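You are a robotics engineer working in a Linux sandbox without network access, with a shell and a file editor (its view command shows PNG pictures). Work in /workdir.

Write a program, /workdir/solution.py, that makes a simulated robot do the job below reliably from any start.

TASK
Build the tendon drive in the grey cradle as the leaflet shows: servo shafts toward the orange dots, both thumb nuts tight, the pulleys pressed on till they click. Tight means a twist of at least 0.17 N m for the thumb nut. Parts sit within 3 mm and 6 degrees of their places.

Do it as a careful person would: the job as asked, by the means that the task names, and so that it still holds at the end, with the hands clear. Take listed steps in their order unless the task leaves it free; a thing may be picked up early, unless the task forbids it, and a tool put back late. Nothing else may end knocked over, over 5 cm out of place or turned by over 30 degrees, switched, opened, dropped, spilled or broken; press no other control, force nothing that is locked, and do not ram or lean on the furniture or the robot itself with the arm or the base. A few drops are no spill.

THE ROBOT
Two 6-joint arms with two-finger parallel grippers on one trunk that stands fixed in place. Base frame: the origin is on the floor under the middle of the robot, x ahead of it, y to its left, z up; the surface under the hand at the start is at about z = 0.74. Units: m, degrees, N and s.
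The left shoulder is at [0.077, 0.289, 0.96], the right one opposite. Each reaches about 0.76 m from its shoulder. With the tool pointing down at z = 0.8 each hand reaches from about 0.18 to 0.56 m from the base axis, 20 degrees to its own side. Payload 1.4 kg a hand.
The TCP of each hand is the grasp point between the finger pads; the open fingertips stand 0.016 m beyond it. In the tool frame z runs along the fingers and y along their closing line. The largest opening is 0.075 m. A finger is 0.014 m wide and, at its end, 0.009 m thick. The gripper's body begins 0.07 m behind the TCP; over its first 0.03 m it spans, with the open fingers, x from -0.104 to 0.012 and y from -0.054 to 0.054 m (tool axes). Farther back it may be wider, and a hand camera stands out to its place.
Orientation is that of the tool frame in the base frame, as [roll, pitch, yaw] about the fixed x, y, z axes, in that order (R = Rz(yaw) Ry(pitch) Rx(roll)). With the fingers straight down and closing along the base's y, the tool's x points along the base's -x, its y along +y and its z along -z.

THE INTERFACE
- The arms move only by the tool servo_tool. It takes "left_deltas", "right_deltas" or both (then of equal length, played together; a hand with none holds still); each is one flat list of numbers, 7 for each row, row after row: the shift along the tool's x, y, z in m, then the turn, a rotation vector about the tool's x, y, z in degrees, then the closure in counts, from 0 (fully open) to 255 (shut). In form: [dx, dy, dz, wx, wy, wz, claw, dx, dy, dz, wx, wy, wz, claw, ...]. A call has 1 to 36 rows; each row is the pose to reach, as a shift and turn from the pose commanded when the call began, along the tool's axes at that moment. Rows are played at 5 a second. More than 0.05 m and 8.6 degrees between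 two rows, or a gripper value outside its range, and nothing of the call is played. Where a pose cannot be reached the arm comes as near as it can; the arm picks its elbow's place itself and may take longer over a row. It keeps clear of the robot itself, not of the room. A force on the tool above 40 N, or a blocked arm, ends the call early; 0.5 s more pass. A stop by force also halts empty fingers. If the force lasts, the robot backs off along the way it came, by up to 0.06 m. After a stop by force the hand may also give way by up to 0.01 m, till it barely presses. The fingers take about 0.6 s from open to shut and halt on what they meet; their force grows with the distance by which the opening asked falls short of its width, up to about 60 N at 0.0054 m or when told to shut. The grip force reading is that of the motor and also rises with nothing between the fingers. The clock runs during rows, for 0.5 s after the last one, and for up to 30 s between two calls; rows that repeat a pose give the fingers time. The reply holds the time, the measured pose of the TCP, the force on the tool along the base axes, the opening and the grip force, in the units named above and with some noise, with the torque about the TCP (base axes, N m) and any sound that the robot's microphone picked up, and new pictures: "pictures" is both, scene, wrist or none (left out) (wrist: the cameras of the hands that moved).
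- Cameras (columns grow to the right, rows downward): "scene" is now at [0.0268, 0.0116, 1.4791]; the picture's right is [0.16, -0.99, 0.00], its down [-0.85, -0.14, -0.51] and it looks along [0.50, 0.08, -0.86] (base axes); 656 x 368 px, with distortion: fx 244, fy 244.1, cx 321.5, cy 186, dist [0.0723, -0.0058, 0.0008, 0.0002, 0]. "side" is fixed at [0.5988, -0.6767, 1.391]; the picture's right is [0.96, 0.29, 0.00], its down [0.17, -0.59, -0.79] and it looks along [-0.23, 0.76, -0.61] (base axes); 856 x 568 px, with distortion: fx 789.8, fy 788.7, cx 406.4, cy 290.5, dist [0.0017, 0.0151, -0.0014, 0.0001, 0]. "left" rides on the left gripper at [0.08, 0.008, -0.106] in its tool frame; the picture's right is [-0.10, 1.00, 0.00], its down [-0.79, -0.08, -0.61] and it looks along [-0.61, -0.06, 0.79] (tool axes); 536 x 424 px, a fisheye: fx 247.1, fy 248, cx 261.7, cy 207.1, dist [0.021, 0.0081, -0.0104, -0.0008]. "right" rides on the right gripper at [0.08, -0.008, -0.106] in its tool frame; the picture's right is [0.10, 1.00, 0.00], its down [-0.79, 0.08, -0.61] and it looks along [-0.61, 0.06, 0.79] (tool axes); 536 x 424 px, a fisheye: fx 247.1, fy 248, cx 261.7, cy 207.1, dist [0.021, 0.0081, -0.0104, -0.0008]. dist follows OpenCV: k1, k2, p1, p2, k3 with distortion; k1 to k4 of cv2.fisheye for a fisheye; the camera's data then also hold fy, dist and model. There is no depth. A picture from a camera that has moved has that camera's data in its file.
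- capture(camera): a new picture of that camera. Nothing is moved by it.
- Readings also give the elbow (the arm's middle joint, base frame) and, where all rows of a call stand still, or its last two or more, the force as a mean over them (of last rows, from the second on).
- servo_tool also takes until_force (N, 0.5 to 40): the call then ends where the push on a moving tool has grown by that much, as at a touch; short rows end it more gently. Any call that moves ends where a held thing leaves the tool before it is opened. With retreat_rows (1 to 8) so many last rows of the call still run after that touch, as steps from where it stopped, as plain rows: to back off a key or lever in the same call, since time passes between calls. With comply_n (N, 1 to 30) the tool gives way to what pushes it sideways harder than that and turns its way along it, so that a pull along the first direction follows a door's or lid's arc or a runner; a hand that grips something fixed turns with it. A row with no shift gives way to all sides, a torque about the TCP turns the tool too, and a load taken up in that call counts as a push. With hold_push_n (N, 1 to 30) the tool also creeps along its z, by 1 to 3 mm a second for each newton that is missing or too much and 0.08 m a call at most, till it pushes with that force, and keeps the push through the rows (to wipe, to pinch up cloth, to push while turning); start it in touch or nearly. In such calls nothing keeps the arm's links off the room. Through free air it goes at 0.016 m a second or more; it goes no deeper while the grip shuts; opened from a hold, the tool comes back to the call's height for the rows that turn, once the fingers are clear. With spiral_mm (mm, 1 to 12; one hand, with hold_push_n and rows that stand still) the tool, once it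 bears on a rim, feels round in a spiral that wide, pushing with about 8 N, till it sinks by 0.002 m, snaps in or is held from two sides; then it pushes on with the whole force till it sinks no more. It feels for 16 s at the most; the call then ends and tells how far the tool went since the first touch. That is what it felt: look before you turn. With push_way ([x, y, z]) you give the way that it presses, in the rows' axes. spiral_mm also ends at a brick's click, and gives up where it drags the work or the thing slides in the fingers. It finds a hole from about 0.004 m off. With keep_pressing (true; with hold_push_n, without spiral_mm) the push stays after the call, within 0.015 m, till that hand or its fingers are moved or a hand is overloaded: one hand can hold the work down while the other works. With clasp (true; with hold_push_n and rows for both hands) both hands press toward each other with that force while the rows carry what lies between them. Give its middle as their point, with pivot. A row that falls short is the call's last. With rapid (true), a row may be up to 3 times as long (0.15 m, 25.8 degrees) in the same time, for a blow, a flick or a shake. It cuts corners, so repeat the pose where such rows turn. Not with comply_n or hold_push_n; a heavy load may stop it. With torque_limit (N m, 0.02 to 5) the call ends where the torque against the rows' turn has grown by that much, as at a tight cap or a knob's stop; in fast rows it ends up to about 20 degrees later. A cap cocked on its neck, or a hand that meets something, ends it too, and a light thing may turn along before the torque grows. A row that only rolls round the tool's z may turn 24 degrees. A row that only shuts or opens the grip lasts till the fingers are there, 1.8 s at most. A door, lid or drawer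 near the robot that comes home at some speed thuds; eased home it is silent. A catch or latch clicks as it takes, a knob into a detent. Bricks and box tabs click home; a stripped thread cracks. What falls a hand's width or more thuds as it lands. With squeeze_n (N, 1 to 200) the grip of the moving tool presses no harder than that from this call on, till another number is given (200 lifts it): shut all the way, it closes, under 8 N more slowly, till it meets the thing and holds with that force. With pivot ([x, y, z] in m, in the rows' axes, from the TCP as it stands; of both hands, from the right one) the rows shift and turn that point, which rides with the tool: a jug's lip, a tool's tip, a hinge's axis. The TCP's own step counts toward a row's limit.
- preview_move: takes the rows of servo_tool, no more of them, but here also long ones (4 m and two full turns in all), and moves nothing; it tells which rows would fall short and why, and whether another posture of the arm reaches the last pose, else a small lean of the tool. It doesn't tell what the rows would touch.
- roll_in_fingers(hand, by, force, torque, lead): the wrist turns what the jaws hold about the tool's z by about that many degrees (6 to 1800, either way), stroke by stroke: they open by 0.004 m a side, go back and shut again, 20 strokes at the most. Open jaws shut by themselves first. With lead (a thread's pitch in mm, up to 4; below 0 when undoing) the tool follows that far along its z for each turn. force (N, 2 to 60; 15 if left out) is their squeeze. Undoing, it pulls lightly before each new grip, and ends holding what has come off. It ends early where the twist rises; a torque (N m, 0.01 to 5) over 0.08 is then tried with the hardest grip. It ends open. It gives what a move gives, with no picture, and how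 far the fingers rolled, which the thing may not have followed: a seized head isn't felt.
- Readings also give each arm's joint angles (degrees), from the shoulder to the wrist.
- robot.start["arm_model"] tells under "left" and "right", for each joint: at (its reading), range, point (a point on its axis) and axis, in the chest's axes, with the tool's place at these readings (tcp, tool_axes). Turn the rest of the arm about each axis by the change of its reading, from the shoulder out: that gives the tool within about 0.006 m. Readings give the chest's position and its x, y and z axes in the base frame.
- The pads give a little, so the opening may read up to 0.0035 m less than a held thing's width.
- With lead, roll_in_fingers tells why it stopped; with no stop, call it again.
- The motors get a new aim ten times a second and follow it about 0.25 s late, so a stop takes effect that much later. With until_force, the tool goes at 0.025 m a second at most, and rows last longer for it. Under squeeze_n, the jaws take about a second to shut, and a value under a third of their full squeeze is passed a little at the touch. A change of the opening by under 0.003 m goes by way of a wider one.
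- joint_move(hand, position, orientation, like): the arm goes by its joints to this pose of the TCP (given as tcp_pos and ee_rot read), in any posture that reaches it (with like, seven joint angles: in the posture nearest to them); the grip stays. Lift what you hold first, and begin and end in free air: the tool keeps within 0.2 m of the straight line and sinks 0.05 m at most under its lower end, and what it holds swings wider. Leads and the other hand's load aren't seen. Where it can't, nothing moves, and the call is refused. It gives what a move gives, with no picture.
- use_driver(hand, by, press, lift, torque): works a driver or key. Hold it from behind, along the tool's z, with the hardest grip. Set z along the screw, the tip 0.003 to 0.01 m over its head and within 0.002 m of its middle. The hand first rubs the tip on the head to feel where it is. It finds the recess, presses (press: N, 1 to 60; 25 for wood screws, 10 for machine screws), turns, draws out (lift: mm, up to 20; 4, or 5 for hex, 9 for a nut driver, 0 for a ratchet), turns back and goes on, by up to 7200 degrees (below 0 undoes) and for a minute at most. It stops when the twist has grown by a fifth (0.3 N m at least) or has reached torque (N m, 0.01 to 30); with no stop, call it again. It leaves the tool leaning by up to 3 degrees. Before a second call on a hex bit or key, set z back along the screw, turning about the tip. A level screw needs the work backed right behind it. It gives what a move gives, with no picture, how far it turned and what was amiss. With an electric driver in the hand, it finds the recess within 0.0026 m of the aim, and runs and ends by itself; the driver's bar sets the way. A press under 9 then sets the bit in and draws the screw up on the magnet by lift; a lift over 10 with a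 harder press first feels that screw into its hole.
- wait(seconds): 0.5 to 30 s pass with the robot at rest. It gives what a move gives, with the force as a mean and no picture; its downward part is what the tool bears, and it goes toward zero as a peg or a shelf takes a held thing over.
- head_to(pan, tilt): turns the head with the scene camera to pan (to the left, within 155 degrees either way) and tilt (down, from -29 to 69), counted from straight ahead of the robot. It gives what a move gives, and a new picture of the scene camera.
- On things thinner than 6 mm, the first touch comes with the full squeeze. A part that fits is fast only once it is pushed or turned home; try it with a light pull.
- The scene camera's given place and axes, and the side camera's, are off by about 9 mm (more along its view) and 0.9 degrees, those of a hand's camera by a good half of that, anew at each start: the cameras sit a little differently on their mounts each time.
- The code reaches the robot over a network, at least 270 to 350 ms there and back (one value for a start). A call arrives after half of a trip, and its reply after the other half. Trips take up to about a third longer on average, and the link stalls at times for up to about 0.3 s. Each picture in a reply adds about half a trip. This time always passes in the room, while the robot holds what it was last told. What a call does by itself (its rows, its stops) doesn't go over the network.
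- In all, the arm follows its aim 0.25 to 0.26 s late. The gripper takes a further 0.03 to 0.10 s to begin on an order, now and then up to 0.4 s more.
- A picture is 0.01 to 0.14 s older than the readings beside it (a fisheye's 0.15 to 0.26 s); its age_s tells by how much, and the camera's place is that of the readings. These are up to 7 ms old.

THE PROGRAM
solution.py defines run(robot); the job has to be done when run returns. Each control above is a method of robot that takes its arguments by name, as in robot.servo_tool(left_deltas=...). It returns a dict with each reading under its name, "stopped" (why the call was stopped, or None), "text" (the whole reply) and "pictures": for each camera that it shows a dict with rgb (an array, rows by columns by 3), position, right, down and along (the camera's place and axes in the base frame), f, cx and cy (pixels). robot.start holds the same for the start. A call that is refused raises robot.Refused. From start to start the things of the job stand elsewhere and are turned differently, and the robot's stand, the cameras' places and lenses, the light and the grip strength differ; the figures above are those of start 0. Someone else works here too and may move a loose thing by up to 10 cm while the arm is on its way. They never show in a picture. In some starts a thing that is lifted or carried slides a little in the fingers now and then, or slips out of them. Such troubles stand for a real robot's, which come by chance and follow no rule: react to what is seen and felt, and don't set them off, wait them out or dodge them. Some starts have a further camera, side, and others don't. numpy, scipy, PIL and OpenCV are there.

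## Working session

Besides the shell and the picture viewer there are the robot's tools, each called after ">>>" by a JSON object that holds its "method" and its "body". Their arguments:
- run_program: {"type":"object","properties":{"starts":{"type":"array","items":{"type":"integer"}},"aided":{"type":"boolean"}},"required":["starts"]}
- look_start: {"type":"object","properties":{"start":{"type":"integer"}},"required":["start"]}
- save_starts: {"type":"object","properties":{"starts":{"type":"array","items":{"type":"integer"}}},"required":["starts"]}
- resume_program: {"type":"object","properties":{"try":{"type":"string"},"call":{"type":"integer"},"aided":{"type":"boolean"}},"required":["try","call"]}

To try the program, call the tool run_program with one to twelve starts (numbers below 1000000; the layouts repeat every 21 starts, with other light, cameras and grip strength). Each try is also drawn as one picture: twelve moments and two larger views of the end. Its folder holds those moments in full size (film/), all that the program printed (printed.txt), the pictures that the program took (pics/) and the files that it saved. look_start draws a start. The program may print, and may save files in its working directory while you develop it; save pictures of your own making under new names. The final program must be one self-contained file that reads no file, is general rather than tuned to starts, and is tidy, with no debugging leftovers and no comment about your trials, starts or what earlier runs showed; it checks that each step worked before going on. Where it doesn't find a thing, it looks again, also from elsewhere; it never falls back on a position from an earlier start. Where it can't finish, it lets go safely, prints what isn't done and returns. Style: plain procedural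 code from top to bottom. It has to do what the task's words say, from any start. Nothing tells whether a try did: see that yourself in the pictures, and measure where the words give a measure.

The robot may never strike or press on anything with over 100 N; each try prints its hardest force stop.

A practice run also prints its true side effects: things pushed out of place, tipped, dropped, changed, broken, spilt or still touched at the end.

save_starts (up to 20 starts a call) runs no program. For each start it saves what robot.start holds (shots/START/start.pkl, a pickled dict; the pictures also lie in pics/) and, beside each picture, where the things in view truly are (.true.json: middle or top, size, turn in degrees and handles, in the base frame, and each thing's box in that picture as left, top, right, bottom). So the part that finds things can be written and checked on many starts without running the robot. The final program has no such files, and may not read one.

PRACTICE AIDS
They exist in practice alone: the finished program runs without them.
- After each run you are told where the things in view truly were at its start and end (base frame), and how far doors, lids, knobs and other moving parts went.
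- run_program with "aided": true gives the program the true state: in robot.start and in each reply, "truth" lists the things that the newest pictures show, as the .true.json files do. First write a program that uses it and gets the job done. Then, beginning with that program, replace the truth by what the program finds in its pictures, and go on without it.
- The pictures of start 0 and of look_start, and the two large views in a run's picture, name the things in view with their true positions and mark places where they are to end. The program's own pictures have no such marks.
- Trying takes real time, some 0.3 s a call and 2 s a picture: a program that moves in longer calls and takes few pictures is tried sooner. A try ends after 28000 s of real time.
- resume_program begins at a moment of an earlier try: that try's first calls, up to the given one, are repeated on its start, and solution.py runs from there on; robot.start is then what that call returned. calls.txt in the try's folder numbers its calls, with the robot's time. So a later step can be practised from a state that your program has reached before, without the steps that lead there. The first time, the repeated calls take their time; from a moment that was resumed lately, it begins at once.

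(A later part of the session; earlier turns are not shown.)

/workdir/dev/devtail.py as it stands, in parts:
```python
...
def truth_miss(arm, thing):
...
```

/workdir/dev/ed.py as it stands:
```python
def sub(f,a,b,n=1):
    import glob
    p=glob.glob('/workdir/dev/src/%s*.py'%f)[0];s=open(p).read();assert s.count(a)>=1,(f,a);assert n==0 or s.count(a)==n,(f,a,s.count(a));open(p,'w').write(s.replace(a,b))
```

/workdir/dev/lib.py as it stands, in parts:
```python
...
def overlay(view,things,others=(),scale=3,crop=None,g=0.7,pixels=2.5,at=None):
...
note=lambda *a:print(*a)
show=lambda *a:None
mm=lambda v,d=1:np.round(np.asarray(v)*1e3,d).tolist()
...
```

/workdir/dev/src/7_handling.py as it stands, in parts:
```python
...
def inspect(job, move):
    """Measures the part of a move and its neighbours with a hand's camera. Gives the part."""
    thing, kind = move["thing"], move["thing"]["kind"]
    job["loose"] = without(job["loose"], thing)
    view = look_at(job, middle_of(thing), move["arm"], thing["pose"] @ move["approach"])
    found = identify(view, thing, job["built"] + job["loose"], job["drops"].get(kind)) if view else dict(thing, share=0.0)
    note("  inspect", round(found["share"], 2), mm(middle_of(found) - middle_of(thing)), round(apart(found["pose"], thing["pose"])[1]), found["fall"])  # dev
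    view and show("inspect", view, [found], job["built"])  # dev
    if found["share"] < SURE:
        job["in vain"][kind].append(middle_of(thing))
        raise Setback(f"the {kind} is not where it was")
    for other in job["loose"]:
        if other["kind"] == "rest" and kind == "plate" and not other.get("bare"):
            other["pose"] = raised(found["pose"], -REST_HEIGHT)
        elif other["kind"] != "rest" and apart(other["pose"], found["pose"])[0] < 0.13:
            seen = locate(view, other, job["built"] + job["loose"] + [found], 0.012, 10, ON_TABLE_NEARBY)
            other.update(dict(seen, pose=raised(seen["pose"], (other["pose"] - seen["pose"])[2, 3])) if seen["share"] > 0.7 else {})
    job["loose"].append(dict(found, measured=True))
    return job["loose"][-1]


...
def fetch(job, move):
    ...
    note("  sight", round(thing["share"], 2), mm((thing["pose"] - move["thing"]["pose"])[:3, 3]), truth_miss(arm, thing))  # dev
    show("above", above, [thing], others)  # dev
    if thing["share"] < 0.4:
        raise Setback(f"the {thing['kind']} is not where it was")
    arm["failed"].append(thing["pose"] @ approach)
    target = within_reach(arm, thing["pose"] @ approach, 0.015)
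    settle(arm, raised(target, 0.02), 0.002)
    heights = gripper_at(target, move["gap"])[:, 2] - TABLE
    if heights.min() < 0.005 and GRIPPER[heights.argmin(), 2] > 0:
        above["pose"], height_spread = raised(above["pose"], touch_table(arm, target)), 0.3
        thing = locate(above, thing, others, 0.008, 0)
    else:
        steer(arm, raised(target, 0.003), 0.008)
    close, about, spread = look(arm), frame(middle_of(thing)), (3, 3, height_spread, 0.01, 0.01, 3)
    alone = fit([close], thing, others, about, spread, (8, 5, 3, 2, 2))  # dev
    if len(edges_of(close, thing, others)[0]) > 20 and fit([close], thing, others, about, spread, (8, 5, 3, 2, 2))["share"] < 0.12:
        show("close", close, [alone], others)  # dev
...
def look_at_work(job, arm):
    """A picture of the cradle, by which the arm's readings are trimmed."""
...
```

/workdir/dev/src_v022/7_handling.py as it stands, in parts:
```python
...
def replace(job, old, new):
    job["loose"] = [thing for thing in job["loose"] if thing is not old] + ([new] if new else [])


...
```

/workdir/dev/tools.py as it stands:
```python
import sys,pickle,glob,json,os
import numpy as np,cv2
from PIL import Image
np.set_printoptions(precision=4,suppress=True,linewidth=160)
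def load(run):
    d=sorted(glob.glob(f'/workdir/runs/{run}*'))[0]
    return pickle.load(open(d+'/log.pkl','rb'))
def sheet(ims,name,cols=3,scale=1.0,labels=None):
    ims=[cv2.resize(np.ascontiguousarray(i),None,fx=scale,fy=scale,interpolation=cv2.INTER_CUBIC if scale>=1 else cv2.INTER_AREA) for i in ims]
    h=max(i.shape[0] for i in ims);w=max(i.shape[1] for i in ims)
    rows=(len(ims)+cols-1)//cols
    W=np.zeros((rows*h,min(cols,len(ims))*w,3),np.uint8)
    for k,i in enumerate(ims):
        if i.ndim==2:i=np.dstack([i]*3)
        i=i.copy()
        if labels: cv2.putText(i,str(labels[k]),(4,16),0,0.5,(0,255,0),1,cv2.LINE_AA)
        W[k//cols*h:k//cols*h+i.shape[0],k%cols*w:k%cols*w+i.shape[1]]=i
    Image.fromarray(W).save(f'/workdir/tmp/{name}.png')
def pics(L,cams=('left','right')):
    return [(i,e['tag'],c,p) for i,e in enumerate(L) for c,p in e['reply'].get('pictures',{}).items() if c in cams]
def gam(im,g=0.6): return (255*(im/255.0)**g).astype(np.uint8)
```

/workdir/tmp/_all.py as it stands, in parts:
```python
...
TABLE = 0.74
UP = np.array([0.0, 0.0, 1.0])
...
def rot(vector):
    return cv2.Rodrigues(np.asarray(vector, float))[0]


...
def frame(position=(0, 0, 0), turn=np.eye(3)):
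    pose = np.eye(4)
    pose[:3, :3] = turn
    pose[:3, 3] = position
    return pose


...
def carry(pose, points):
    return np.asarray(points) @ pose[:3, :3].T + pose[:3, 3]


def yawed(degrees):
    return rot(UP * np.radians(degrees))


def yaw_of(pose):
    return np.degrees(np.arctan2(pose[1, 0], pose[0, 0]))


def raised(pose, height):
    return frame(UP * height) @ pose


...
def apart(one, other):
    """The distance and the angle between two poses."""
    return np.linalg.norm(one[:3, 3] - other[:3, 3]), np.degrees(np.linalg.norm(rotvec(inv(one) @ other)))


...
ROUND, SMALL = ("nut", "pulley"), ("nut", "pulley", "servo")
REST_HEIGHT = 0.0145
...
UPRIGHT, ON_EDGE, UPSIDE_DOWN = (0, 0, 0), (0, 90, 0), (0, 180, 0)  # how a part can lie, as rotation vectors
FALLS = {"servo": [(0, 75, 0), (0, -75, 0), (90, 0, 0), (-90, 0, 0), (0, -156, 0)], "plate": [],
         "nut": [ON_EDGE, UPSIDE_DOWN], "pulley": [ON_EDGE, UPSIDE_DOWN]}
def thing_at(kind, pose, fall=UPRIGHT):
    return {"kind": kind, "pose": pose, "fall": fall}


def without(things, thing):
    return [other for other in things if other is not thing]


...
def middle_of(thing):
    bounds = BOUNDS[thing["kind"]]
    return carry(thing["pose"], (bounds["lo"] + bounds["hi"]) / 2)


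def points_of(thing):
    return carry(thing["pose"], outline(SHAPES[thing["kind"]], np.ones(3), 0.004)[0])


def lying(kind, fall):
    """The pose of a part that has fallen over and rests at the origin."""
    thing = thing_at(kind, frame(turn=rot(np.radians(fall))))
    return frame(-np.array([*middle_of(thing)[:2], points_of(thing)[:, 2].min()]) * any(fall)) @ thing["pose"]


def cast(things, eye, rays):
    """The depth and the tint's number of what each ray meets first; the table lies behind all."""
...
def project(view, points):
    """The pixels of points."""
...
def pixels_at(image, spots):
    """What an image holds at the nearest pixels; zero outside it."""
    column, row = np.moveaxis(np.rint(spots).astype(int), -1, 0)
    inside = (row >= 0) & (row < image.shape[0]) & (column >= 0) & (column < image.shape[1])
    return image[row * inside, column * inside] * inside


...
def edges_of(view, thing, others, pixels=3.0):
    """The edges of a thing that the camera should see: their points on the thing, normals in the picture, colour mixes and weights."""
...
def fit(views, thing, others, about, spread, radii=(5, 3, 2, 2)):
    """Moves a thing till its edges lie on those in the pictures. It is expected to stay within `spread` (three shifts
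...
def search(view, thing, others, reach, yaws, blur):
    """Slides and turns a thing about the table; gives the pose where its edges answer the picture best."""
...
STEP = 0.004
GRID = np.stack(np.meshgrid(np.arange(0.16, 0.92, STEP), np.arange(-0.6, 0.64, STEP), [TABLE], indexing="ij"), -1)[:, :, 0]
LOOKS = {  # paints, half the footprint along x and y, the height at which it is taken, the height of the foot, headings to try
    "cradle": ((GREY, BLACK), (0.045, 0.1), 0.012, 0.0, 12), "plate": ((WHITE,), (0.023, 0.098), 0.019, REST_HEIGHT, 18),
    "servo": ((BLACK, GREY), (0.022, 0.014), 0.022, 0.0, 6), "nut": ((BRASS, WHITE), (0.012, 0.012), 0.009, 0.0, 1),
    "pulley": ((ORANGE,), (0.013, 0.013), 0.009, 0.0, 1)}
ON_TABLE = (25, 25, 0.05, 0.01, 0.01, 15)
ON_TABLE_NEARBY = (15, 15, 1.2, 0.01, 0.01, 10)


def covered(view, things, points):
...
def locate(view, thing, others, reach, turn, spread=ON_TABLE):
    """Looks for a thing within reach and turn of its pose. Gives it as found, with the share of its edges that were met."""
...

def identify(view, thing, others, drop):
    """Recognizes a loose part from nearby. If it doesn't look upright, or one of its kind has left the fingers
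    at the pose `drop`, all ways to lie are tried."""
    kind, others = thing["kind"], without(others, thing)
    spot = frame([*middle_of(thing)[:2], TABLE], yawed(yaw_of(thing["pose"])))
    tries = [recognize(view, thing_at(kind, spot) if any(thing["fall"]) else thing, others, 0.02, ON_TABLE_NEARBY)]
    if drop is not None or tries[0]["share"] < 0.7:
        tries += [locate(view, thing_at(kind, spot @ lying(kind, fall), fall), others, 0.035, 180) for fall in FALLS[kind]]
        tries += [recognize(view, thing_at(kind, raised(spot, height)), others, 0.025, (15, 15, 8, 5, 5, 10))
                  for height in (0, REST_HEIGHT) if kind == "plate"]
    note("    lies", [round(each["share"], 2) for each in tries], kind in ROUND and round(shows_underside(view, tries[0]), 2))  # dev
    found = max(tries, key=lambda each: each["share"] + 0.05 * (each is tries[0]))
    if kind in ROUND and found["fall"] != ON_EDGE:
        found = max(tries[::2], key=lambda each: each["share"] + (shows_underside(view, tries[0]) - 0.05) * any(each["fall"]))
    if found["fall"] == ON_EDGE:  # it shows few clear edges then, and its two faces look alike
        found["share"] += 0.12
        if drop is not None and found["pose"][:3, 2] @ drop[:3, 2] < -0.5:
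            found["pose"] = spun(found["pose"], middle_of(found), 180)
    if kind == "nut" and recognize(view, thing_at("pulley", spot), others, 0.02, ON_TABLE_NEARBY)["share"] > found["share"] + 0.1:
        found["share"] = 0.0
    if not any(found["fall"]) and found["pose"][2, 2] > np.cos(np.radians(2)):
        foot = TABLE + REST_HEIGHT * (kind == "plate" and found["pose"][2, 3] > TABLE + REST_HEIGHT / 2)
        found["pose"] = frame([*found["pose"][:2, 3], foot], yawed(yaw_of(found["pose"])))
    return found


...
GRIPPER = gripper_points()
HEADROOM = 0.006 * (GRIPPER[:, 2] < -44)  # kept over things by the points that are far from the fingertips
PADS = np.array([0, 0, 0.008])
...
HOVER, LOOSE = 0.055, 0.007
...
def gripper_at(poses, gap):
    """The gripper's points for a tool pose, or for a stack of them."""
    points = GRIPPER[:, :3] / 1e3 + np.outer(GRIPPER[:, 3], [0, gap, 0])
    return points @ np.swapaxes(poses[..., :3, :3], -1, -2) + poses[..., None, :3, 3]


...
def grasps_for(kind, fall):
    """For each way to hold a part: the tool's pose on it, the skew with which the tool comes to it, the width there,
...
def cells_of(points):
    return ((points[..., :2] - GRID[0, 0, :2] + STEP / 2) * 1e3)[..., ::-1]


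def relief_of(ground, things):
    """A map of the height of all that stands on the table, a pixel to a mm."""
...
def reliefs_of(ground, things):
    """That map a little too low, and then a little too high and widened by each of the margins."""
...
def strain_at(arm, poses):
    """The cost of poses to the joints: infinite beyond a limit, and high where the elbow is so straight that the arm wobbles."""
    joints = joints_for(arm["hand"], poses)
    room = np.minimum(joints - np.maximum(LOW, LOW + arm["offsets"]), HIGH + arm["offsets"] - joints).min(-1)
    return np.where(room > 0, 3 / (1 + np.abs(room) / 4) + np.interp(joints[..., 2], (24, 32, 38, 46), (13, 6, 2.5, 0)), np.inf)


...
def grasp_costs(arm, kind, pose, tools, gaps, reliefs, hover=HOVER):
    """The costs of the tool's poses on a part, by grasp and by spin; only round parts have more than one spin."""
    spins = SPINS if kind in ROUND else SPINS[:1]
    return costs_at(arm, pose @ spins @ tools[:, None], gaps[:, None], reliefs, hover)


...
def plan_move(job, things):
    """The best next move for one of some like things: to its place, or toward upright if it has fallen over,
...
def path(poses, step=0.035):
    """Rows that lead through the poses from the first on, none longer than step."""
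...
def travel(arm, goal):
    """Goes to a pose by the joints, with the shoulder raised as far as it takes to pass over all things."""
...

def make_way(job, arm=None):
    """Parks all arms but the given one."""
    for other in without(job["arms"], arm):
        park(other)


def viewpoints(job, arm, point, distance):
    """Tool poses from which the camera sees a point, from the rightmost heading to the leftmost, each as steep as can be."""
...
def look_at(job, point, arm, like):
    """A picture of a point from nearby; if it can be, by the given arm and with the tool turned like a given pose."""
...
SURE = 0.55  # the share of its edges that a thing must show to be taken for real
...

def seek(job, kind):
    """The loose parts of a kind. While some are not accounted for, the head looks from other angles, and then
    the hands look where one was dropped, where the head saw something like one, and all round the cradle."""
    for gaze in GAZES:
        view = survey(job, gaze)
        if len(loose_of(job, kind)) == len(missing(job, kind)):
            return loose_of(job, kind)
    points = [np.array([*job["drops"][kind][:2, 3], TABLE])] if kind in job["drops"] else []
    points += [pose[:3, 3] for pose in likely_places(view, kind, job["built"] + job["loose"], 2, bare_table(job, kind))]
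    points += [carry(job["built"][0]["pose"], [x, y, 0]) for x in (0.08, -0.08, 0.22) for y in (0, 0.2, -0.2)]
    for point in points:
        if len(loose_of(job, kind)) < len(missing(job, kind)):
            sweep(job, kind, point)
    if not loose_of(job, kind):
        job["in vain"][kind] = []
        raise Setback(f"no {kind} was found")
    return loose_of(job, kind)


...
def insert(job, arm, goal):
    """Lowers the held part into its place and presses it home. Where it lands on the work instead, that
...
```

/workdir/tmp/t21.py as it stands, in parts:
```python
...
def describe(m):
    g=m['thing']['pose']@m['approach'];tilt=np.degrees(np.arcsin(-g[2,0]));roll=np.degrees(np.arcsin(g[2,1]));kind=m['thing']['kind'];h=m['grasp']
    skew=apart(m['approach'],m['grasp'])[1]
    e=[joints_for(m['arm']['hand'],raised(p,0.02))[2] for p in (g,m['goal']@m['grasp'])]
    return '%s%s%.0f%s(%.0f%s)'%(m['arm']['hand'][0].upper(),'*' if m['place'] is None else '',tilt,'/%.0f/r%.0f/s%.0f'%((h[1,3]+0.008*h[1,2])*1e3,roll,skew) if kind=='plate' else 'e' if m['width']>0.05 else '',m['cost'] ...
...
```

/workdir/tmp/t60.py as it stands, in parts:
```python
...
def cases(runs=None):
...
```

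```bash
cd /workdir && cat > tmp/p1.py <<'EOF'
ANYHOW = (15, 15, 15, 12, 12, 15)


def stray_in(view, kind, known, point):
    """The point near a given one behind which a picture shows most of a kind's paint that the known things don't account for."""
    (paints, half, *_), points = LOOKS[kind], GRID + 0.03 * UP
    spots, eye = project(view, points), view["pose"][:3, 3]
    paint, expected = pixels_at(view["paint"], spots), cast(known, eye, points.reshape(-1, 3) - eye)[1].reshape(GRID.shape[:2]) // 2
    strange = np.isin(paint, paints) & (paint != expected) & (pixels_at(view["clear"], spots) > 0)
    amount = cv2.GaussianBlur(strange.astype(np.float32), (0, 0), max(half) / STEP / 2) * (np.linalg.norm((GRID - point)[..., :2], axis=-1) < 0.13)
    return points.reshape(-1, 3)[amount.argmax()]


def come_to_rest(view, thing, relief):
    """The thing moved along its line of sight till it lies on what is under it."""
    ray = middle_of(thing) - view["pose"][:3, 3]
    shifts = np.arange(-0.1, 0.1, 0.0005)[:, None] * ray / -ray[2]
    points = points_of(thing) + shifts[:, None]
    sunk = (points[..., 2] - TABLE < pixels_at(relief, cells_of(points))).mean(1)
    return dict(thing, pose=frame(shifts[np.argmax(sunk > 0.04)]) @ thing["pose"])


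def find_perched(view, kind, others, point, ground):
    """Looks along the line of sight to a point for a part that lies anyhow on or against other things."""
    relief, tries = relief_of(ground, others), []
    if kind == "plate":
        tips = [(pitch, roll, 0) for pitch in (-15, 0, 15) for roll in (-35, 0, 35)]
    else:
        tips = [yawed(way) @ [0, tip, 0] for tip in range(0, 181, 30) for way in np.linspace(0, 360, 1 + int(11 * np.sin(np.radians(tip)) * (kind == "servo")), False)]
    for tip in tips:
        thing = thing_at(kind, frame(turn=rot(np.radians(tip))))
        thing["pose"] = frame(point - middle_of(thing)) @ thing["pose"]
        thing = come_to_rest(view, thing, relief) if kind in SMALL else thing
        thing = locate(view, thing, others, 0.03 if kind == "plate" else 0.02, 180, ANYHOW)
        if kind in SMALL:
            thing = come_to_rest(view, thing, relief)
        thing = fit([view], thing, others, frame(middle_of(thing)), ANYHOW)
        thing["count"] = edges_of(view, thing, others)[3].sum()
        tries.append(thing)
    return tries
EOF
cat > tmp/t61.py <<'EOF'
import sys;sys.path.insert(0,'/workdir/dev');sys.path.insert(0,'/workdir/tmp')
from lib import *
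exec(open('/workdir/tmp/p1.py').read())
cs=pickle.load(open('/tmp/cases.pkl','rb'));ims=[];lab=[]
for r,n,k,job,(c,tilt),vs in cs:
    if k not in sys.argv[1:]: continue
    if k=='plate' and 'all' not in sys.argv and 4<min(tilt,180-tilt)<11: continue
    for v in vs[:1 if 'one' in sys.argv else 3]:
        v=dict(v,rgb=v['rgb'].astype(np.float32));others=job['built']+job['loose'];t0=time.time()
        p=stray_in(v,k,others,job['drops'][k][:3,3]);eye=v['pose'][:3,3];ray=(p-eye)/np.linalg.norm(p-eye)
        tries=find_perched(v,k,others,p,job['ground'])
        tries.sort(key=lambda t:-(t['share']-0.35)*t['count']**0.5)
        print(r,n,k,'tilt',tilt,'stray off',mm(np.linalg.norm(np.cross(c-eye,ray)),0),'%.0fs'%(time.time()-t0),' | '.join('%.2f n%d %s t%.0f'%(t['share'],t['count'],mm(middle_of(t)-c,0),np.degrees(np.arccos(t['pose'][2,2]))) for t in tries[:3]),flush=True)
        ims.append(overlay(v,tries[:1],others,2,(440,360),at=c));lab.append(f'{r[-3:]} {n}')
sheet(ims,'a',4 if 'one' in sys.argv else 6,0.7,lab)
EOF
(python3 tmp/t61.py servo nut > tmp/o1.txt 2>&1; cp tmp/a.png tmp/b.png) ; cat tmp/o1.txt
```

```text
Still running in the background as job /tmp/bash_jobs.1000/3b786b6078dc (pid 3507).
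```

```bash
cd /workdir && cat tmp/o1.txt
```

```text
032_start137 43 servo tilt 90 stray off 3.0 46s 0.73 n75 [-1.0, -0.0, 2.0] t93 | 0.63 n66 [0.0, 0.0, 1.0] t91 | 0.59 n81 [1.0, 0.0, 2.0] t89
032_start137 43 servo tilt 90 stray off 6.0 45s 0.71 n72 [1.0, 1.0, 2.0] t90 | 0.60 n68 [1.0, 0.0, 2.0] t89 | 0.56 n70 [2.0, 1.0, 4.0] t90
032_start137 43 servo tilt 90 stray off 2.0 43s 0.83 n72 [1.0, 0.0, -0.0] t93 | 0.82 n71 [1.0, 0.0, 1.0] t92 | 0.78 n70 [1.0, -1.0, 3.0] t85
032_start137 177 servo tilt 90 stray off 13.0 70s 0.63 n59 [-8.0, 5.0, 3.0] t155 | 0.54 n77 [-7.0, -1.0, 14.0] t91 | 0.47 n72 [-4.0, -1.0, 9.0] t87
032_start137 177 servo tilt 90 stray off 4.0 73s 0.62 n61 [0.0, -0.0, 1.0] t93 | 0.55 n71 [0.0, -1.0, -1.0] t101 | 0.48 n75 [0.0, -1.0, 1.0] t124
032_start137 177 servo tilt 90 stray off 14.0 57s 0.74 n47 [1.0, 1.0, -1.0] t92 | 0.71 n48 [1.0, 1.0, -1.0] t91 | 0.57 n51 [-8.0, 6.0, 3.0] t161
032_start139 38 servo tilt 90 stray off 7.0 40s 0.90 n63 [-3.0, 1.0, 5.0] t89 | 0.81 n70 [-2.0, 1.0, 3.0] t90 | 0.79 n67 [-0.0, 1.0, -0.0] t91
032_start139 38 servo tilt 90 stray off 2.0 45s 0.86 n71 [-1.0, 1.0, 0.0] t93 | 0.86 n71 [-1.0, 1.0, -0.0] t94 | 0.86 n71 [-1.0, 1.0, 0.0] t94
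032_start139 38 servo tilt 90 stray off 7.0 38s 0.85 n59 [-2.0, -0.0, 2.0] t89 | 0.83 n57 [-1.0, 1.0, 0.0] t88 | 0.87 n49 [-5.0, -2.0, 6.0] t93
032_start139 121 servo tilt 74 stray off 14.0 38s 0.71 n81 [-3.0, -0.0, 21.0] t120 | 0.66 n76 [-4.0, 1.0, 6.0] t70 | 0.66 n55 [-3.0, 11.0, 20.0] t124
032_start139 121 servo tilt 74 stray off 11.0 34s 0.65 n56 [-2.0, 4.0, 8.0] t75 | 0.61 n36 [0.0, -2.0, 20.0] t96 | 0.51 n69 [-2.0, 7.0, 10.0] t71
032_start139 121 servo tilt 74 stray off 12.0 38s 0.70 n66 [-1.0, 1.0, 15.0] t133 | 0.69 n52 [-4.0, -3.0, 21.0] t142 | 0.64 n62 [-3.0, -10.0, 19.0] t70
032_start141 185 nut tilt 0 stray off 3.0 3s 0.92 n35 [1.0, -1.0, 0.0] t3 | 0.92 n35 [0.0, -0.0, 1.0] t3 | 0.77 n38 [2.0, -2.0, 1.0] t176
032_start141 185 nut tilt 0 stray off 3.0 3s 0.92 n36 [0.0, -0.0, 1.0] t1 | 0.85 n37 [-0.0, 1.0, 2.0] t9 | 0.79 n39 [1.0, -2.0, 1.0] t178
032_start141 185 nut tilt 0 stray off 3.0 2s 0.88 n29 [2.0, 0.0, 0.0] t3 | 0.86 n31 [2.0, 0.0, 1.0] t3 | 0.75 n33 [2.0, -0.0, 4.0] t165
032_start141 216 nut tilt 180 stray off 3.0 4s 0.89 n38 [-0.0, -0.0, 1.0] t179 | 0.80 n34 [-2.0, 1.0, 0.0] t3 | 0.77 n35 [-2.0, 1.0, 0.0] t4
032_start141 216 nut tilt 180 stray off 2.0 3s 0.95 n44 [0.0, -0.0, 1.0] t179 | 0.95 n43 [0.0, 0.0, 1.0] t179 | 0.94 n39 [-0.0, 1.0, 0.0] t3
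```

```bash
cd /workdir && kill -- -$(cat /tmp/bash_jobs.1000/3b786b6078dc/pid); tail -8 tmp/o1.txt; cat > tmp/p1.py <<'EOF'
ANYHOW = (15, 15, 15, 12, 12, 15)


def stray_in(views, kind, known, point):
    """The point in space, near a given one, where pictures show most of a kind's paint that the known things don't account for."""
    (paints, half, *_), near = LOOKS[kind], np.linalg.norm((GRID - point)[..., :2], axis=-1) < 0.15
    points, amounts = GRID + np.arange(0.005, 0.065, 0.006)[:, None, None, None] * UP, []
    for level in points:
        strange = np.zeros(near.shape, np.float32)
        for view in views:
            spots, eye = project(view, level[near]), view["pose"][:3, 3]
            paint, expected = pixels_at(view["paint"], spots), cast(known, eye, level[near] - eye)[1] // 2
            strange[near] += np.isin(paint, paints) & (paint != expected) & (pixels_at(view["clear"], spots) > 0)
        amounts.append(cv2.GaussianBlur(strange ** 2, (0, 0), max(half) / STEP / 2))
    return points.reshape(-1, 3)[np.argmax(amounts)]


def find_perched(views, kind, others, point):
    """Looks about a point for a part that lies anyhow on or against other things."""
    if kind == "plate":
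        tips = [(pitch, roll, 0) for pitch in (-15, 0, 15) for roll in (-35, 0, 35)]
    else:
        tips = [yawed(way) @ [0, tip, 0] for tip in range(0, 181, 30) for way in np.linspace(0, 360, 1 + int(11 * np.sin(np.radians(tip)) * (kind == "servo")), False)]
    tries = []
    for tip in tips:
        thing = thing_at(kind, frame(turn=rot(np.radians(tip))))
        thing["pose"] = frame(point - middle_of(thing)) @ thing["pose"]
        thing["pose"] = search(views[0], thing, others, 0.04 if kind == "plate" else 0.015, np.arange(0, 360, 8 if kind == "plate" else 20), 3.0)
        thing = fit(views, thing, others, frame(middle_of(thing)), ANYHOW, (12, 8, 5, 3))
        tries.append(thing)
    tries = [fit(views, thing, others, frame(middle_of(thing)), ANYHOW, (8, 5, 3, 2, 2)) for thing in sorted(tries, key=lambda t: -t["share"])[:8]]
    return tries
EOF
cat > tmp/t61.py <<'EOF'
import sys;sys.path.insert(0,'/workdir/dev');sys.path.insert(0,'/workdir/tmp')
from lib import *
exec(open('/workdir/tmp/p1.py').read())
cs=pickle.load(open('/tmp/cases.pkl','rb'));ims=[];lab=[]
for r,n,k,job,(c,tilt),vs in cs:
    if k not in sys.argv[1:]: continue
    if k=='plate' and 'all' not in sys.argv and 4<min(tilt,180-tilt)<10: continue
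    vs=[dict(v,rgb=v['rgb'].astype(np.float32)) for v in vs];others=job['built']+job['loose'];t0=time.time()
    p=stray_in(vs,k,others,job['drops'][k][:3,3])
    tries=find_perched(vs,k,others,p)
    tries.sort(key=lambda t:-t['share'])
    print(r,n,k,'tilt',tilt,'stray off',mm(p-c,0),'%.0fs'%(time.time()-t0),' | '.join('%.2f %s t%.0f'%(t['share'],mm(middle_of(t)-c,0),np.degrees(np.arccos(t['pose'][2,2]))) for t in tries[:4]),flush=True)
    ims.append(overlay(vs[0],tries[:1],others,2,(440,360),at=c));lab.append(f'{r[-3:]} {n}')
sheet(ims,sys.argv[1],4,0.9,lab)
EOF
export OMP_NUM_THREADS=1 OPENBLAS_NUM_THREADS=1; (timeout 560 python3 tmp/t61.py servo nut > tmp/o1.txt 2>&1 &  timeout 560 python3 tmp/t61.py plate > tmp/o2.txt 2>&1; wait) ; cat tmp/o1.txt tmp/o2.txt
```

```text
032_start141 185 nut tilt 0 stray off 3.0 3s 0.92 n36 [0.0, -0.0, 1.0] t1 | 0.85 n37 [-0.0, 1.0, 2.0] t9 | 0.79 n39 [1.0, -2.0, 1.0] t178
032_start141 185 nut tilt 0 stray off 3.0 2s 0.88 n29 [2.0, 0.0, 0.0] t3 | 0.86 n31 [2.0, 0.0, 1.0] t3 | 0.75 n33 [2.0, -0.0, 4.0] t165
032_start141 216 nut tilt 180 stray off 3.0 4s 0.89 n38 [-0.0, -0.0, 1.0] t179 | 0.80 n34 [-2.0, 1.0, 0.0] t3 | 0.77 n35 [-2.0, 1.0, 0.0] t4
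032_start141 216 nut tilt 180 stray off 2.0 3s 0.95 n44 [0.0, -0.0, 1.0] t179 | 0.95 n43 [0.0, 0.0, 1.0] t179 | 0.94 n39 [-0.0, 1.0, 0.0] t3
032_start141 216 nut tilt 180 stray off 1.0 4s 0.89 n39 [0.0, 0.0, 0.0] t178 | 0.78 n36 [-2.0, -0.0, 1.0] t5 | 0.79 n34 [-2.0, -0.0, 0.0] t3
032_start141 482 nut tilt 0 stray off 4.0 6s 0.83 n46 [-0.0, -0.0, 0.0] t2 | 0.82 n45 [-0.0, 0.0, 1.0] t2 | 0.72 n49 [1.0, -2.0, 0.0] t178
032_start141 482 nut tilt 0 stray off 5.0 6s 0.82 n44 [-0.0, -0.0, 0.0] t2 | 0.80 n43 [-0.0, 0.0, 0.0] t2 | 0.71 n50 [-1.0, -2.0, 0.0] t178
032_start141 482 nut tilt 0 stray off 3.0 5s 0.84 n45 [-0.0, -0.0, 1.0] t6 | 0.83 n45 [-0.0, -0.0, 1.0] t4 | 0.82 n40 [0.0, -0.0, 2.0] t169
032_start137 43 servo tilt 90 stray off [0.0, 3.0, -5.0] 23s 0.74 [1.0, 0.0, 1.0] t92 | 0.73 [1.0, 0.0, 1.0] t92 | 0.72 [1.0, 0.0, 1.0] t91 | 0.61 [1.0, 0.0, 2.0] t91
032_start137 177 servo tilt 90 stray off [-5.0, 7.0, 7.0] 38s 0.65 [0.0, -0.0, 1.0] t92 | 0.50 [0.0, -0.0, 1.0] t92 | 0.49 [0.0, -0.0, 1.0] t91 | 0.29 [-0.0, 10.0, -4.0] t112
032_start139 38 servo tilt 90 stray off [3.0, 5.0, -5.0] 26s 0.82 [-1.0, 1.0, 0.0] t92 | 0.82 [-1.0, 1.0, 0.0] t92 | 0.82 [-1.0, 1.0, 0.0] t92 | 0.81 [-1.0, 1.0, 0.0] t92
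032_start139 121 servo tilt 74 stray off [-1.0, 15.0, 7.0] 26s 0.62 [15.0, -2.0, -7.0] t134 | 0.59 [-1.0, -0.0, 1.0] t74 | 0.59 [-1.0, -0.0, 1.0] t75 | 0.58 [-1.0, -0.0, 1.0] t75
032_start141 185 nut tilt 0 stray off [2.0, -1.0, -1.0] 4s 0.86 [0.0, 0.0, 1.0] t2 | 0.86 [0.0, 0.0, 1.0] t2 | 0.71 [0.0, -0.0, 4.0] t178 | 0.71 [0.0, 0.0, 4.0] t178
032_start141 216 nut tilt 180 stray off [2.0, -0.0, -1.0] 6s 0.92 [-0.0, -0.0, 1.0] t179 | 0.91 [-0.0, -0.0, 1.0] t179 | 0.82 [-0.0, 0.0, -2.0] t1 | 0.79 [-0.0, 0.0, -2.0] t1
032_start141 482 nut tilt 0 stray off [-1.0, -2.0, -1.0] 8s 0.79 [-0.0, -0.0, 0.0] t2 | 0.78 [-0.0, -0.0, 0.0] t2 | 0.67 [-0.0, -0.0, 4.0] t178 | 0.66 [-0.0, -0.0, 4.0] t178
032_start142 38 servo tilt 0 stray off [4.0, 20.0, -38.0] 34s 0.35 [0.0, -3.0, -39.0] t171 | 0.27 [-1.0, 1.0, -40.0] t83 | 0.26 [7.0, 6.0, -33.0] t117 | 0.25 [-5.0, 15.0, -14.0] t93
032_start146 223 nut tilt 0 stray off [1.0, 2.0, -1.0] 8s 0.87 [1.0, -0.0, 1.0] t1 | 0.87 [1.0, -0.0, 1.0] t4 | 0.87 [1.0, -0.0, 1.0] t0 | 0.72 [1.0, -0.0, 3.0] t175
032_start126 159 plate tilt 10 stray off [-1.0, -30.0, -1.0] 28s 0.93 [0.0, -0.0, 1.0] t10 | 0.93 [0.0, -0.0, 1.0] t10 | 0.93 [0.0, -0.0, 1.0] t10 | 0.93 [0.0, -0.0, 1.0] t10
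032_start126 317 plate tilt 32 stray off [4.0, -13.0, -9.0] 24s 0.97 [-0.0, -0.0, 2.0] t32 | 0.97 [-0.0, -0.0, 2.0] t32 | 0.97 [-0.0, -0.0, 2.0] t32 | 0.78 [-0.0, -0.0, 1.0] t32
032_start129 222 plate tilt 26 stray off [-37.0, -17.0, -14.0] 27s 0.86 [-0.0, 0.0, 1.0] t25 | 0.86 [-0.0, 0.0, 1.0] t25 | 0.76 [-0.0, 0.0, 1.0] t25 | 0.76 [-0.0, 0.0, 1.0] t25
032_start129 377 plate tilt 168 stray off [-0.0, -2.0, -1.0] 21s 0.91 [-0.0, -0.0, 0.0] t12 | 0.91 [-0.0, -0.0, 0.0] t12 | 0.91 [-0.0, -0.0, 0.0] t12 | 0.91 [-0.0, -0.0, 0.0] t12
032_start129 451 plate tilt 170 stray off [0.0, -26.0, -2.0] 25s 0.94 [0.0, -1.0, -0.0] t9 | 0.94 [0.0, -1.0, -0.0] t9 | 0.94 [0.0, -1.0, -0.0] t9 | 0.94 [0.0, -1.0, -0.0] t9
032_start131 173 plate tilt 166 stray off [4.0, -10.0, -1.0] 23s 0.90 [-0.0, -0.0, 1.0] t15 | 0.90 [-0.0, -0.0, 1.0] t15 | 0.90 [-0.0, -0.0, 1.0] t15 | 0.90 [-0.0, -0.0, 1.0] t15
032_start131 268 plate tilt 156 stray off [-1.0, -4.0, -7.0] 23s 0.90 [-0.0, 0.0, 1.0] t24 | 0.90 [-0.0, 0.0, 1.0] t24 | 0.90 [-0.0, 0.0, 1.0] t24 | 0.90 [-0.0, 0.0, 1.0] t24
032_start131 330 plate tilt 180 stray off [-2.0, 1.0, 1.0] 33s 0.93 [-0.0, 0.0, 1.0] t0 | 0.93 [-0.0, 0.0, 1.0] t0 | 0.93 [-0.0, 0.0, 1.0] t0 | 0.93 [-0.0, 0.0, 1.0] t0
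032_start136 133 plate tilt 179 stray off [-11.0, -11.0, 1.0] 17s 0.84 [-0.0, 0.0, 1.0] t0 | 0.83 [-0.0, 0.0, 1.0] t0 | 0.83 [-0.0, 0.0, 1.0] t0 | 0.83 [-0.0, 0.0, 1.0] t0
032_start136 185 plate tilt 10 stray off [2.0, -6.0, 0.0] 21s 0.95 [0.0, 0.0, 1.0] t11 | 0.95 [0.0, 0.0, 1.0] t11 | 0.95 [0.0, 0.0, 1.0] t11 | 0.95 [0.0, 0.0, 1.0] t11
032_start145 304 plate tilt 180 stray off [-9.0, -15.0, 1.0] 21s 0.97 [-1.0, -0.0, 1.0] t0 | 0.97 [-1.0, -0.0, 1.0] t0 | 0.97 [-1.0, -0.0, 1.0] t0 | 0.97 [-1.0, -0.0, 1.0] t0
```

```bash
cd /workdir && cat > tmp/e5.py <<'EOF'
import sys,re;sys.path.insert(0,'/workdir/dev')
from ed import sub
sub('3','''ON_TABLE_NEARBY = (15, 15, 1.2, 0.01, 0.01, 10)
''','''ON_TABLE_NEARBY = (15, 15, 1.2, 0.01, 0.01, 10)
ANYHOW = (15, 15, 15, 12, 12, 15)
''')
sub('3','''def identify(view, thing, others, drop):''','''def levelled(thing):
    """The part set exactly upright on the table, or the plate on its rest, if it stands nearly so; else marked as perched."""
    pose = thing["pose"]
    foot = TABLE + REST_HEIGHT * (thing["kind"] == "plate" and pose[2, 3] > TABLE + REST_HEIGHT / 2)
    if pose[2, 2] > np.cos(np.radians(2)) and abs(pose[2, 3] - foot) < 0.007:
        return dict(thing, pose=frame([*pose[:2, 3], foot], yawed(yaw_of(pose))))
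    return dict(thing, perched=True)


def identify(view, thing, others, drop):''')
sub('3','''    if not any(found["fall"]) and found["pose"][2, 2] > np.cos(np.radians(2)):
        foot = TABLE + REST_HEIGHT * (kind == "plate" and found["pose"][2, 3] > TABLE + REST_HEIGHT / 2)
        found["pose"] = frame([*found["pose"][:2, 3], foot], yawed(yaw_of(found["pose"])))
    return found
''','''    return found if any(found["fall"]) else levelled(found)
''')
# look_at_work moves to the arms' part
s=open('/workdir/dev/src/7_handling.py').read()
m=re.search(r'def look_at_work.*?\n\n\n',s,re.S);block=m.group(0)
open('/workdir/dev/src/7_handling.py','w').write(s.replace(block,''))
sub('5','def make_way(job, arm=None):',block+'def make_way(job, arm=None):')
sub('6','''def seek(job, kind):''','''def stray_in(views, kind, known, relief, point):
    """The point in space, near a given one, where pictures show most of a kind's paint that the known things don't account for."""
    (paints, half, *_), near = LOOKS[kind], np.linalg.norm((GRID - point)[..., :2], axis=-1) < 0.15
    heights, amounts = np.arange(0.005, 0.065, 0.006), []
    for height in heights:
        points, strange = GRID[near] + height * UP, np.zeros(near.shape, np.float32)
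        for view in views:
            spots, eye = project(view, points), view["pose"][:3, 3]
            paint, expected = pixels_at(view["paint"], spots), cast(known, eye, points - eye)[1] // 2
            strange[near] += np.isin(paint, paints) & (paint != expected) & (pixels_at(view["clear"], spots) > 0)
        amounts.append(cv2.GaussianBlur(strange ** 2 * (pixels_at(relief, cells_of(GRID)) < height), (0, 0), max(half) / STEP / 2))
    level, *cell = np.unravel_index(np.argmax(amounts), np.shape(amounts))
    return GRID[tuple(cell)] + heights[level] * UP


def soundness(thing, relief):
    """The share of a thing's edges that were met, less the share of it that would lie inside other things."""
    points = points_of(thing)
    return thing["share"] - (points[:, 2] - TABLE + 0.004 < pixels_at(relief, cells_of(points))).mean()


def find_perched(views, kind, others, relief, point):
    """Fits a part that lies anyhow, on or against other things, to pictures from several sides."""
    tips = [(pitch, roll, 0) for pitch in (-15, 0, 15) for roll in (-35, 0, 35)] if kind == "plate" else [
        yawed(way) @ [0, tip, 0] for tip in range(0, 181, 30)
        for way in np.linspace(0, 360, 1 + int(11 * np.sin(np.radians(tip))) * (kind == "servo"), endpoint=False)]
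    point, tries = stray_in(views, kind, others, relief, point), []
    for tip in tips:
        thing = thing_at(kind, frame(turn=rot(np.radians(tip))))
        thing["pose"] = frame(point - middle_of(thing)) @ thing["pose"]
        thing["pose"] = search(views[0], thing, others, *((0.04, range(0, 360, 8)) if kind == "plate" else (0.015, range(0, 360, 20))), 3.0)
        tries.append(fit(views, thing, others, frame(middle_of(thing)), ANYHOW, (12, 8, 5, 3)))
    tries = sorted(tries, key=lambda thing: soundness(thing, relief))[-6:]
    found = max((fit(views, thing, others, frame(middle_of(thing)), ANYHOW, (8, 5, 3, 2, 2)) for thing in tries), key=lambda thing: soundness(thing, relief))
    return levelled(dict(found, fall=max([UPRIGHT] + FALLS[kind], key=lambda fall: lying(kind, fall)[2, :3] @ found["pose"][2, :3])))


def rummage(job, kind, point):
    """Looks from three sides for a part that has not come to lie flat near a point. Gives it in a list, if it is there."""
    poses, arm = max(((viewpoints(job, arm, point, 0.12), arm) for arm in job["arms"]), key=lambda choice: len(choice[0]))
    if len(poses) < 3:
        return []
    make_way(job, arm)
    arm["opening"], others, views = 0.06, job["built"] + job["loose"], []
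    for pose in poses[len(poses) // 2], poses[0], poses[-1]:
        travel(arm, pose)
        views.append(look_at_work(job, arm))
    found = find_perched(views, kind, others, relief_of(job["ground"], others), point)
    note("  rummage", round(found["share"], 2), mm(middle_of(found), 0), found["fall"], round(np.degrees(np.arccos(found["pose"][2, 2]))), found.get("perched"), truth_miss(arm, found))  # dev
    show("rummage", views[-1], [found], others)  # dev
    return [found] if found["share"] > 0.45 else []


def seek(job, kind):''')
sub('6','''    points = [np.array([*job["drops"][kind][:2, 3], TABLE])] if kind in job["drops"] else []
    points += [pose''','''    if kind in job["drops"]:
        job["loose"] += rummage(job, kind, np.array([*job["drops"][kind][:2, 3], TABLE + 0.02]))
    points = [np.array([*job["drops"][kind][:2, 3], TABLE])] if kind in job["drops"] else []
    points += [pose''')
sub('7','''    job["loose"] = without(job["loose"], thing)
    view = look_at(job, middle_of(thing), move["arm"], thing["pose"] @ move["approach"])
''','''    if thing.get("perched"):
        return thing
    job["loose"] = without(job["loose"], thing)
    view = look_at(job, middle_of(thing), move["arm"], thing["pose"] @ move["approach"])
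''')
sub('7','''    if found["share"] < SURE:
        job["in vain"]''','''    relief = relief_of(job["ground"], job["built"] + job["loose"])
    dropped = kind in job["drops"] and apart(job["drops"][kind], thing["pose"])[0] < 0.2
    if found.get("perched") or dropped and soundness(found, relief) < 0.65:
        found = max([found] + rummage(job, kind, middle_of(thing)), key=lambda each: soundness(each, relief) + 0.1 * (each is not found))
    if found.get("perched") and found["share"] > 0.45:
        job["loose"].append(found)
        return found
    if found["share"] < SURE:
        job["in vain"]''')
sub('7','''    if heights.min() < 0.005 and GRIPPER[heights.argmin(), 2] > 0:''','''    if heights.min() < 0.005 and GRIPPER[heights.argmin(), 2] > 0 and not thing.get("perched"):''')
EOF
python3 tmp/e5.py && cat > tmp/t61.py <<'EOF'
import sys;sys.path.insert(0,'/workdir/dev');sys.path.insert(0,'/workdir/tmp')
from lib import *
from t21 import describe
cs=pickle.load(open('/tmp/cases.pkl','rb'));ims=[];lab=[]
for r,n,k,job,(c,tilt),vs in cs:
    if k not in sys.argv[1:]: continue
    if k=='plate' and 'all' not in sys.argv and (4<min(tilt,180-tilt)<10 or n in (133,304,377)): continue
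    vs=[dict(v,rgb=v['rgb'].astype(np.float32)) for v in vs];others=job['built']+job['loose'];t0=time.time()
    t=find_perched(vs,k,others,relief_of(job['ground'],others),job['drops'][k][:3,3]);t1=time.time()
    job['loose'].append(t);m=plan_move(job,[t])
    print(r,n,k,'tilt',tilt,'%.0fs'%(t1-t0),'%.2f %s t%.0f'%(t['share'],mm(middle_of(t)-c,0),np.degrees(np.arccos(t['pose'][2,2]))),t['fall'],t.get('perched'),describe(m),'%.0fs'%(time.time()-t1),flush=True)
EOF
export OMP_NUM_THREADS=1 OPENBLAS_NUM_THREADS=1; (timeout 560 python3 tmp/t61.py servo nut > tmp/o1.txt 2>&1 &  timeout 560 python3 tmp/t61.py plate > tmp/o2.txt 2>&1; wait) ; cat tmp/o1.txt tmp/o2.txt
```

```text
032_start137 43 servo tilt 90 23s 0.74 [1.0, 0.0, 1.0] t92 (-90, 0, 0) True L*12e(1008) 4s
032_start137 177 servo tilt 90 35s 0.65 [0.0, -0.0, 1.0] t92 (90, 0, 0) True L*-19e(2) 1s
032_start139 38 servo tilt 90 24s 0.82 [-1.0, 1.0, 0.0] t92 (90, 0, 0) True L*5e(1008) 4s
032_start139 121 servo tilt 74 23s 0.59 [-1.0, -0.0, 1.0] t74 (-90, 0, 0) True L*-48e(inf b14) 2s
032_start141 185 nut tilt 0 2s 0.86 [0.0, 0.0, 1.0] t0 (0, 0, 0) None R30(8) 1s
032_start141 216 nut tilt 180 3s 0.92 [-0.0, -0.0, 1.0] t179 (0, 180, 0) True L*10(10) 60s
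032_start141 482 nut tilt 0 8s 0.79 [-0.0, -0.0, 0.0] t2 (0, 0, 0) True L7(7) 1s
032_start142 38 servo tilt 0 45s 0.29 [-4.0, 8.0, -11.0] t158 (0, -156, 0) True L*-2(inf a14 b14) 4s
032_start146 223 nut tilt 0 8s 0.87 [1.0, -0.0, 1.0] t1 (0, 0, 0) True L1(6) 1s
032_start126 159 plate tilt 10 28s 0.93 [0.0, -0.0, 1.0] t10 (0, 0, 0) True R*10/-20/r-10/s0(1014) 25s
032_start126 317 plate tilt 32 25s 0.97 [-0.0, -0.0, 2.0] t32 (0, 0, 0) True L-17/-40/r-32/s0(inf a14 b14) 22s
032_start129 222 plate tilt 26 18s 0.86 [-0.0, 0.0, 1.0] t25 (0, 0, 0) True R31/-20/r-22/s0(7) 0s
032_start129 451 plate tilt 170 18s 0.94 [0.0, -1.0, -0.0] t9 (0, 0, 0) True L*0/84/r9/s0(1019) 13s
032_start131 173 plate tilt 166 15s 0.90 [-0.0, -0.0, 1.0] t15 (0, 0, 0) True R*43/84/r-2/s0(1021) 25s
032_start131 268 plate tilt 156 30s 0.90 [-0.0, 0.0, 1.0] t24 (0, 0, 0) True L-18/-40/r24/s0(inf b14) 37s
032_start131 330 plate tilt 180 40s 0.93 [-0.0, 0.0, 1.0] t0 (0, 0, 0) True L-20/-40/r-0/s0(inf a14 b14) 19s
032_start136 185 plate tilt 10 26s 0.95 [0.0, 0.0, 1.0] t11 (0, 0, 0) True L*13/90/r-10/s0(22) 29s
```

```bash
cd /workdir && cat > tmp/t62.py <<'EOF'
import sys;sys.path.insert(0,'/workdir/dev');sys.path.insert(0,'/workdir/tmp')
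from lib import *
from t21 import describe
cs=pickle.load(open('/tmp/cases.pkl','rb'));out=[]
for r,n,k,job,(c,tilt),vs in cs:
    if (r[-3:],n) not in [('131',330),('131',268),('126',317),('139',121),('137',43),('139',38),('126',159),('129',451),('131',173)]: continue
    if int(sys.argv[1])!=(k=='plate' and n in (330,268,317,159)): continue
    vs=[dict(v,rgb=v['rgb'].astype(np.float32)) for v in vs];others=job['built']+job['loose']
    t=find_perched(vs,k,others,relief_of(job['ground'],others),job['drops'][k][:3,3]);job['loose'].append(t);out.append((r,n,job,t))
pickle.dump(out,open('/tmp/found%s.pkl'%sys.argv[1],'wb'))
EOF
cat > tmp/t63.py <<'EOF'
import sys;sys.path.insert(0,'/workdir/dev');sys.path.insert(0,'/workdir/tmp')
from lib import *
from t21 import describe
for r,n,job,p in pickle.load(open('/tmp/found0.pkl','rb'))+pickle.load(open('/tmp/found1.pkl','rb')):
    if sys.argv[1:] and str(n) not in sys.argv[1:]: continue
    k=p['kind'];print('==',r,n,k,mm(p['pose'][:3,3],0),round(yaw_of(p['pose'])),np.round(p['pose'][2,:3],2), [(t['kind'][:2],mm(t['pose'][:2,3],0)) for t in job['loose'][:-1]+job['built'][:1] if apart(t['pose'],p['pose'])[0]<0.16])
    g=grasps_for(k,p['fall']);rel=reliefs_of(job['ground'],job['built']+without(job['loose'],p))
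    for arm in job['arms']:
        P=p['pose']@g['approach']
        st=(strain_at(arm,P)+strain_at(arm,raised(P,HOVER)))/2
        c=grasp_costs(arm,k,p['pose'],g['approach'],g['gap'],rel)[:,0]
        print(arm['hand'],len(c),np.isfinite(st).sum(),np.isfinite(c).sum(),(c<100).sum())
        if np.isfinite(c).any(): continue
        pts=np.array([gripper_at(a,b) for a,b in zip(P,g['gap'])]);h=pts[...,2]-TABLE;h=np.maximum(h-HEADROOM,np.minimum(h,0.001));pen=pixels_at(rel[0],cells_of(pts))-h
        for i in [i for i in np.argsort(pen.max(1)) if np.isfinite(st[i])][:3]:
            j=pen[i].argmax();print('  ',mm(carry(g['pose'][i],PADS)),'tilt',round(np.degrees(np.arcsin(-P[i][2,0]))),'roll',round(np.degrees(np.arcsin(P[i][2,1]))),'strain',st[i].round(1),'pen',mm(pen[i].max()),GRIPPER[j].round(),mm(pts[i,j]))
EOF
export OMP_NUM_THREADS=1 OPENBLAS_NUM_THREADS=1; python3 tmp/t62.py 0 & python3 tmp/t62.py 1; wait; python3 tmp/t63.py
```

```text
== 032_start129 451 plate [433.0, -7.0, 744.0] 2 [ 0.15 -0.01  0.99] [('cr', [490.0, 3.0])]
left 1536 667 21 0
right 1536 693 21 0
== 032_start131 173 plate [520.0, -26.0, 750.0] -169 [-0.25 -0.05  0.97] [('re', [587.0, -35.0]), ('pu', [532.0, -180.0]), ('nu', [368.0, -9.0]), ('cr', [445.0, 11.0])]
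left 1536 429 1 0
right 1536 1110 19 0
== 032_start137 43 servo [415.0, 63.0, 752.0] 25 [-0.01 -1.   -0.03] [('pu', [383.0, 116.0]), ('pu', [492.0, -47.0]), ('nu', [555.0, 115.0]), ('cr', [488.0, 151.0])]
left 62 27 25 0
right 62 31 26 0
== 032_start139 38 servo [412.0, 201.0, 751.0] 30 [ 0.02  1.   -0.04] [('se', [492.0, 204.0]), ('pu', [316.0, 180.0]), ('cr', [377.0, 45.0])]
left 62 28 25 0
right 62 0 0 0
== 032_start139 121 servo [440.0, 3.0, 750.0] -77 [ 0.01 -0.96  0.27] [('pl', [498.0, 46.0]), ('re', [498.0, 46.0]), ('pu', [360.0, -109.0]), ('cr', [377.0, 45.0])]
left 62 25 0 0
   [0.0, -2.3, 28.7] tilt 38 roll 0 strain 0.2 pen 3.3 [ 1.  0. 16. -0.] [478.3, -22.8, 753.2]
   [0.0, -2.1, 28.7] tilt 35 roll 0 strain 0.2 pen 3.7 [ 1.  0. 16. -0.] [478.0, -22.8, 752.8]
   [0.0, -1.9, 28.7] tilt 32 roll 0 strain 0.2 pen 4.1 [ 1.  0. 16. -0.] [477.7, -22.9, 752.4]
right 62 23 0 0
   [0.0, -2.3, 28.7] tilt 38 roll 0 strain 0.2 pen 3.3 [ 1.  0. 16. -0.] [478.3, -22.8, 753.2]
   [0.0, -2.1, 28.7] tilt 35 roll 0 strain 0.2 pen 3.7 [ 1.  0. 16. -0.] [478.0, -22.8, 752.8]
   [0.0, -1.9, 28.7] tilt 32 roll 0 strain 0.2 pen 4.1 [ 1.  0. 16. -0.] [477.7, -22.9, 752.4]
== 032_start126 159 plate [382.0, -50.0, 744.0] -1 [0.17 0.   0.99] [('pu', [489.0, -115.0]), ('nu', [387.0, -163.0]), ('cr', [439.0, -1.0])]
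left 1536 649 22 0
right 1536 867 54 0
== 032_start126 317 plate [491.0, -47.0, 753.0] -5 [-0.52 -0.    0.85] [('re', [614.0, 50.0]), ('pu', [489.0, -116.0]), ('pu', [595.0, -109.0]), ('nu', [387.0, -163.0]), ('cr', [439.0, -1.0])]
left 1536 2 0 0
   [0.0, 84.0, 4.3] tilt 46 roll -20 strain 8.6 pen 13.6 [ 8. -8. 16. -0.] [460.9, 38.9, 759.1]
   [0.0, 90.0, 4.3] tilt 46 roll -20 strain 8.4 pen 13.6 [ 8. -8. 16. -0.] [461.4, 44.9, 759.1]
right 1536 99 0 0
   [0.0, -90.0, 3.7] tilt -19 roll -20 strain 0.7 pen 2.2 [-6.  8. 16.  0.] [516.6, -142.4, 734.8]
   [0.0, -90.0, 2.9] tilt -9 roll -20 strain 1.1 pen 2.3 [-6.  8. 16.  0.] [516.3, -144.0, 734.7]
   [0.0, -40.0, 3.7] tilt -19 roll -20 strain 0.8 pen 2.3 [-6.  8. 16.  0.] [521.1, -92.6, 734.7]
== 032_start131 268 plate [346.0, 16.0, 750.0] 11 [0.41 0.   0.91] [('pu', [340.0, 104.0]), ('nu', [368.0, -9.0]), ('cr', [445.0, 11.0])]
left 1536 750 0 0
   [0.0, 90.0, 3.7] tilt -20 roll 12 strain 0.3 pen 0.8 [-6. -8. 16. -0.] [294.2, 95.0, 736.2]
   [0.0, 84.0, 3.7] tilt -20 roll 12 strain 0.3 pen 0.8 [-6. -8. 16. -0.] [295.3, 89.1, 736.2]
   [0.0, 40.0, 3.7] tilt -20 roll 12 strain 0.4 pen 0.9 [-6. -8. 16. -0.] [303.5, 45.8, 736.1]
right 1536 828 0 0
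   [0.0, 40.0, 3.7] tilt -19 roll -12 strain 1.4 pen 0.8 [-6.  8. 16.  0.] [302.4, 51.5, 736.2]
   [0.0, 90.0, 2.9] tilt -10 roll -12 strain 3.4 pen 0.9 [-6.  8. 16.  0.] [293.0, 102.3, 736.1]
   [0.0, 30.0, 3.7] tilt -19 roll -12 strain 0.8 pen 0.9 [-6.  8. 16.  0.] [304.3, 41.7, 736.1]
== 032_start131 330 plate [450.0, 3.0, 796.0] 21 [-0.01 -0.    1.  ] [('re', [587.0, -35.0]), ('pu', [352.0, 114.0]), ('nu', [364.0, -13.0]), ('cr', [445.0, 11.0])]
left 1536 500 483 381
right 1536 761 747 626
```

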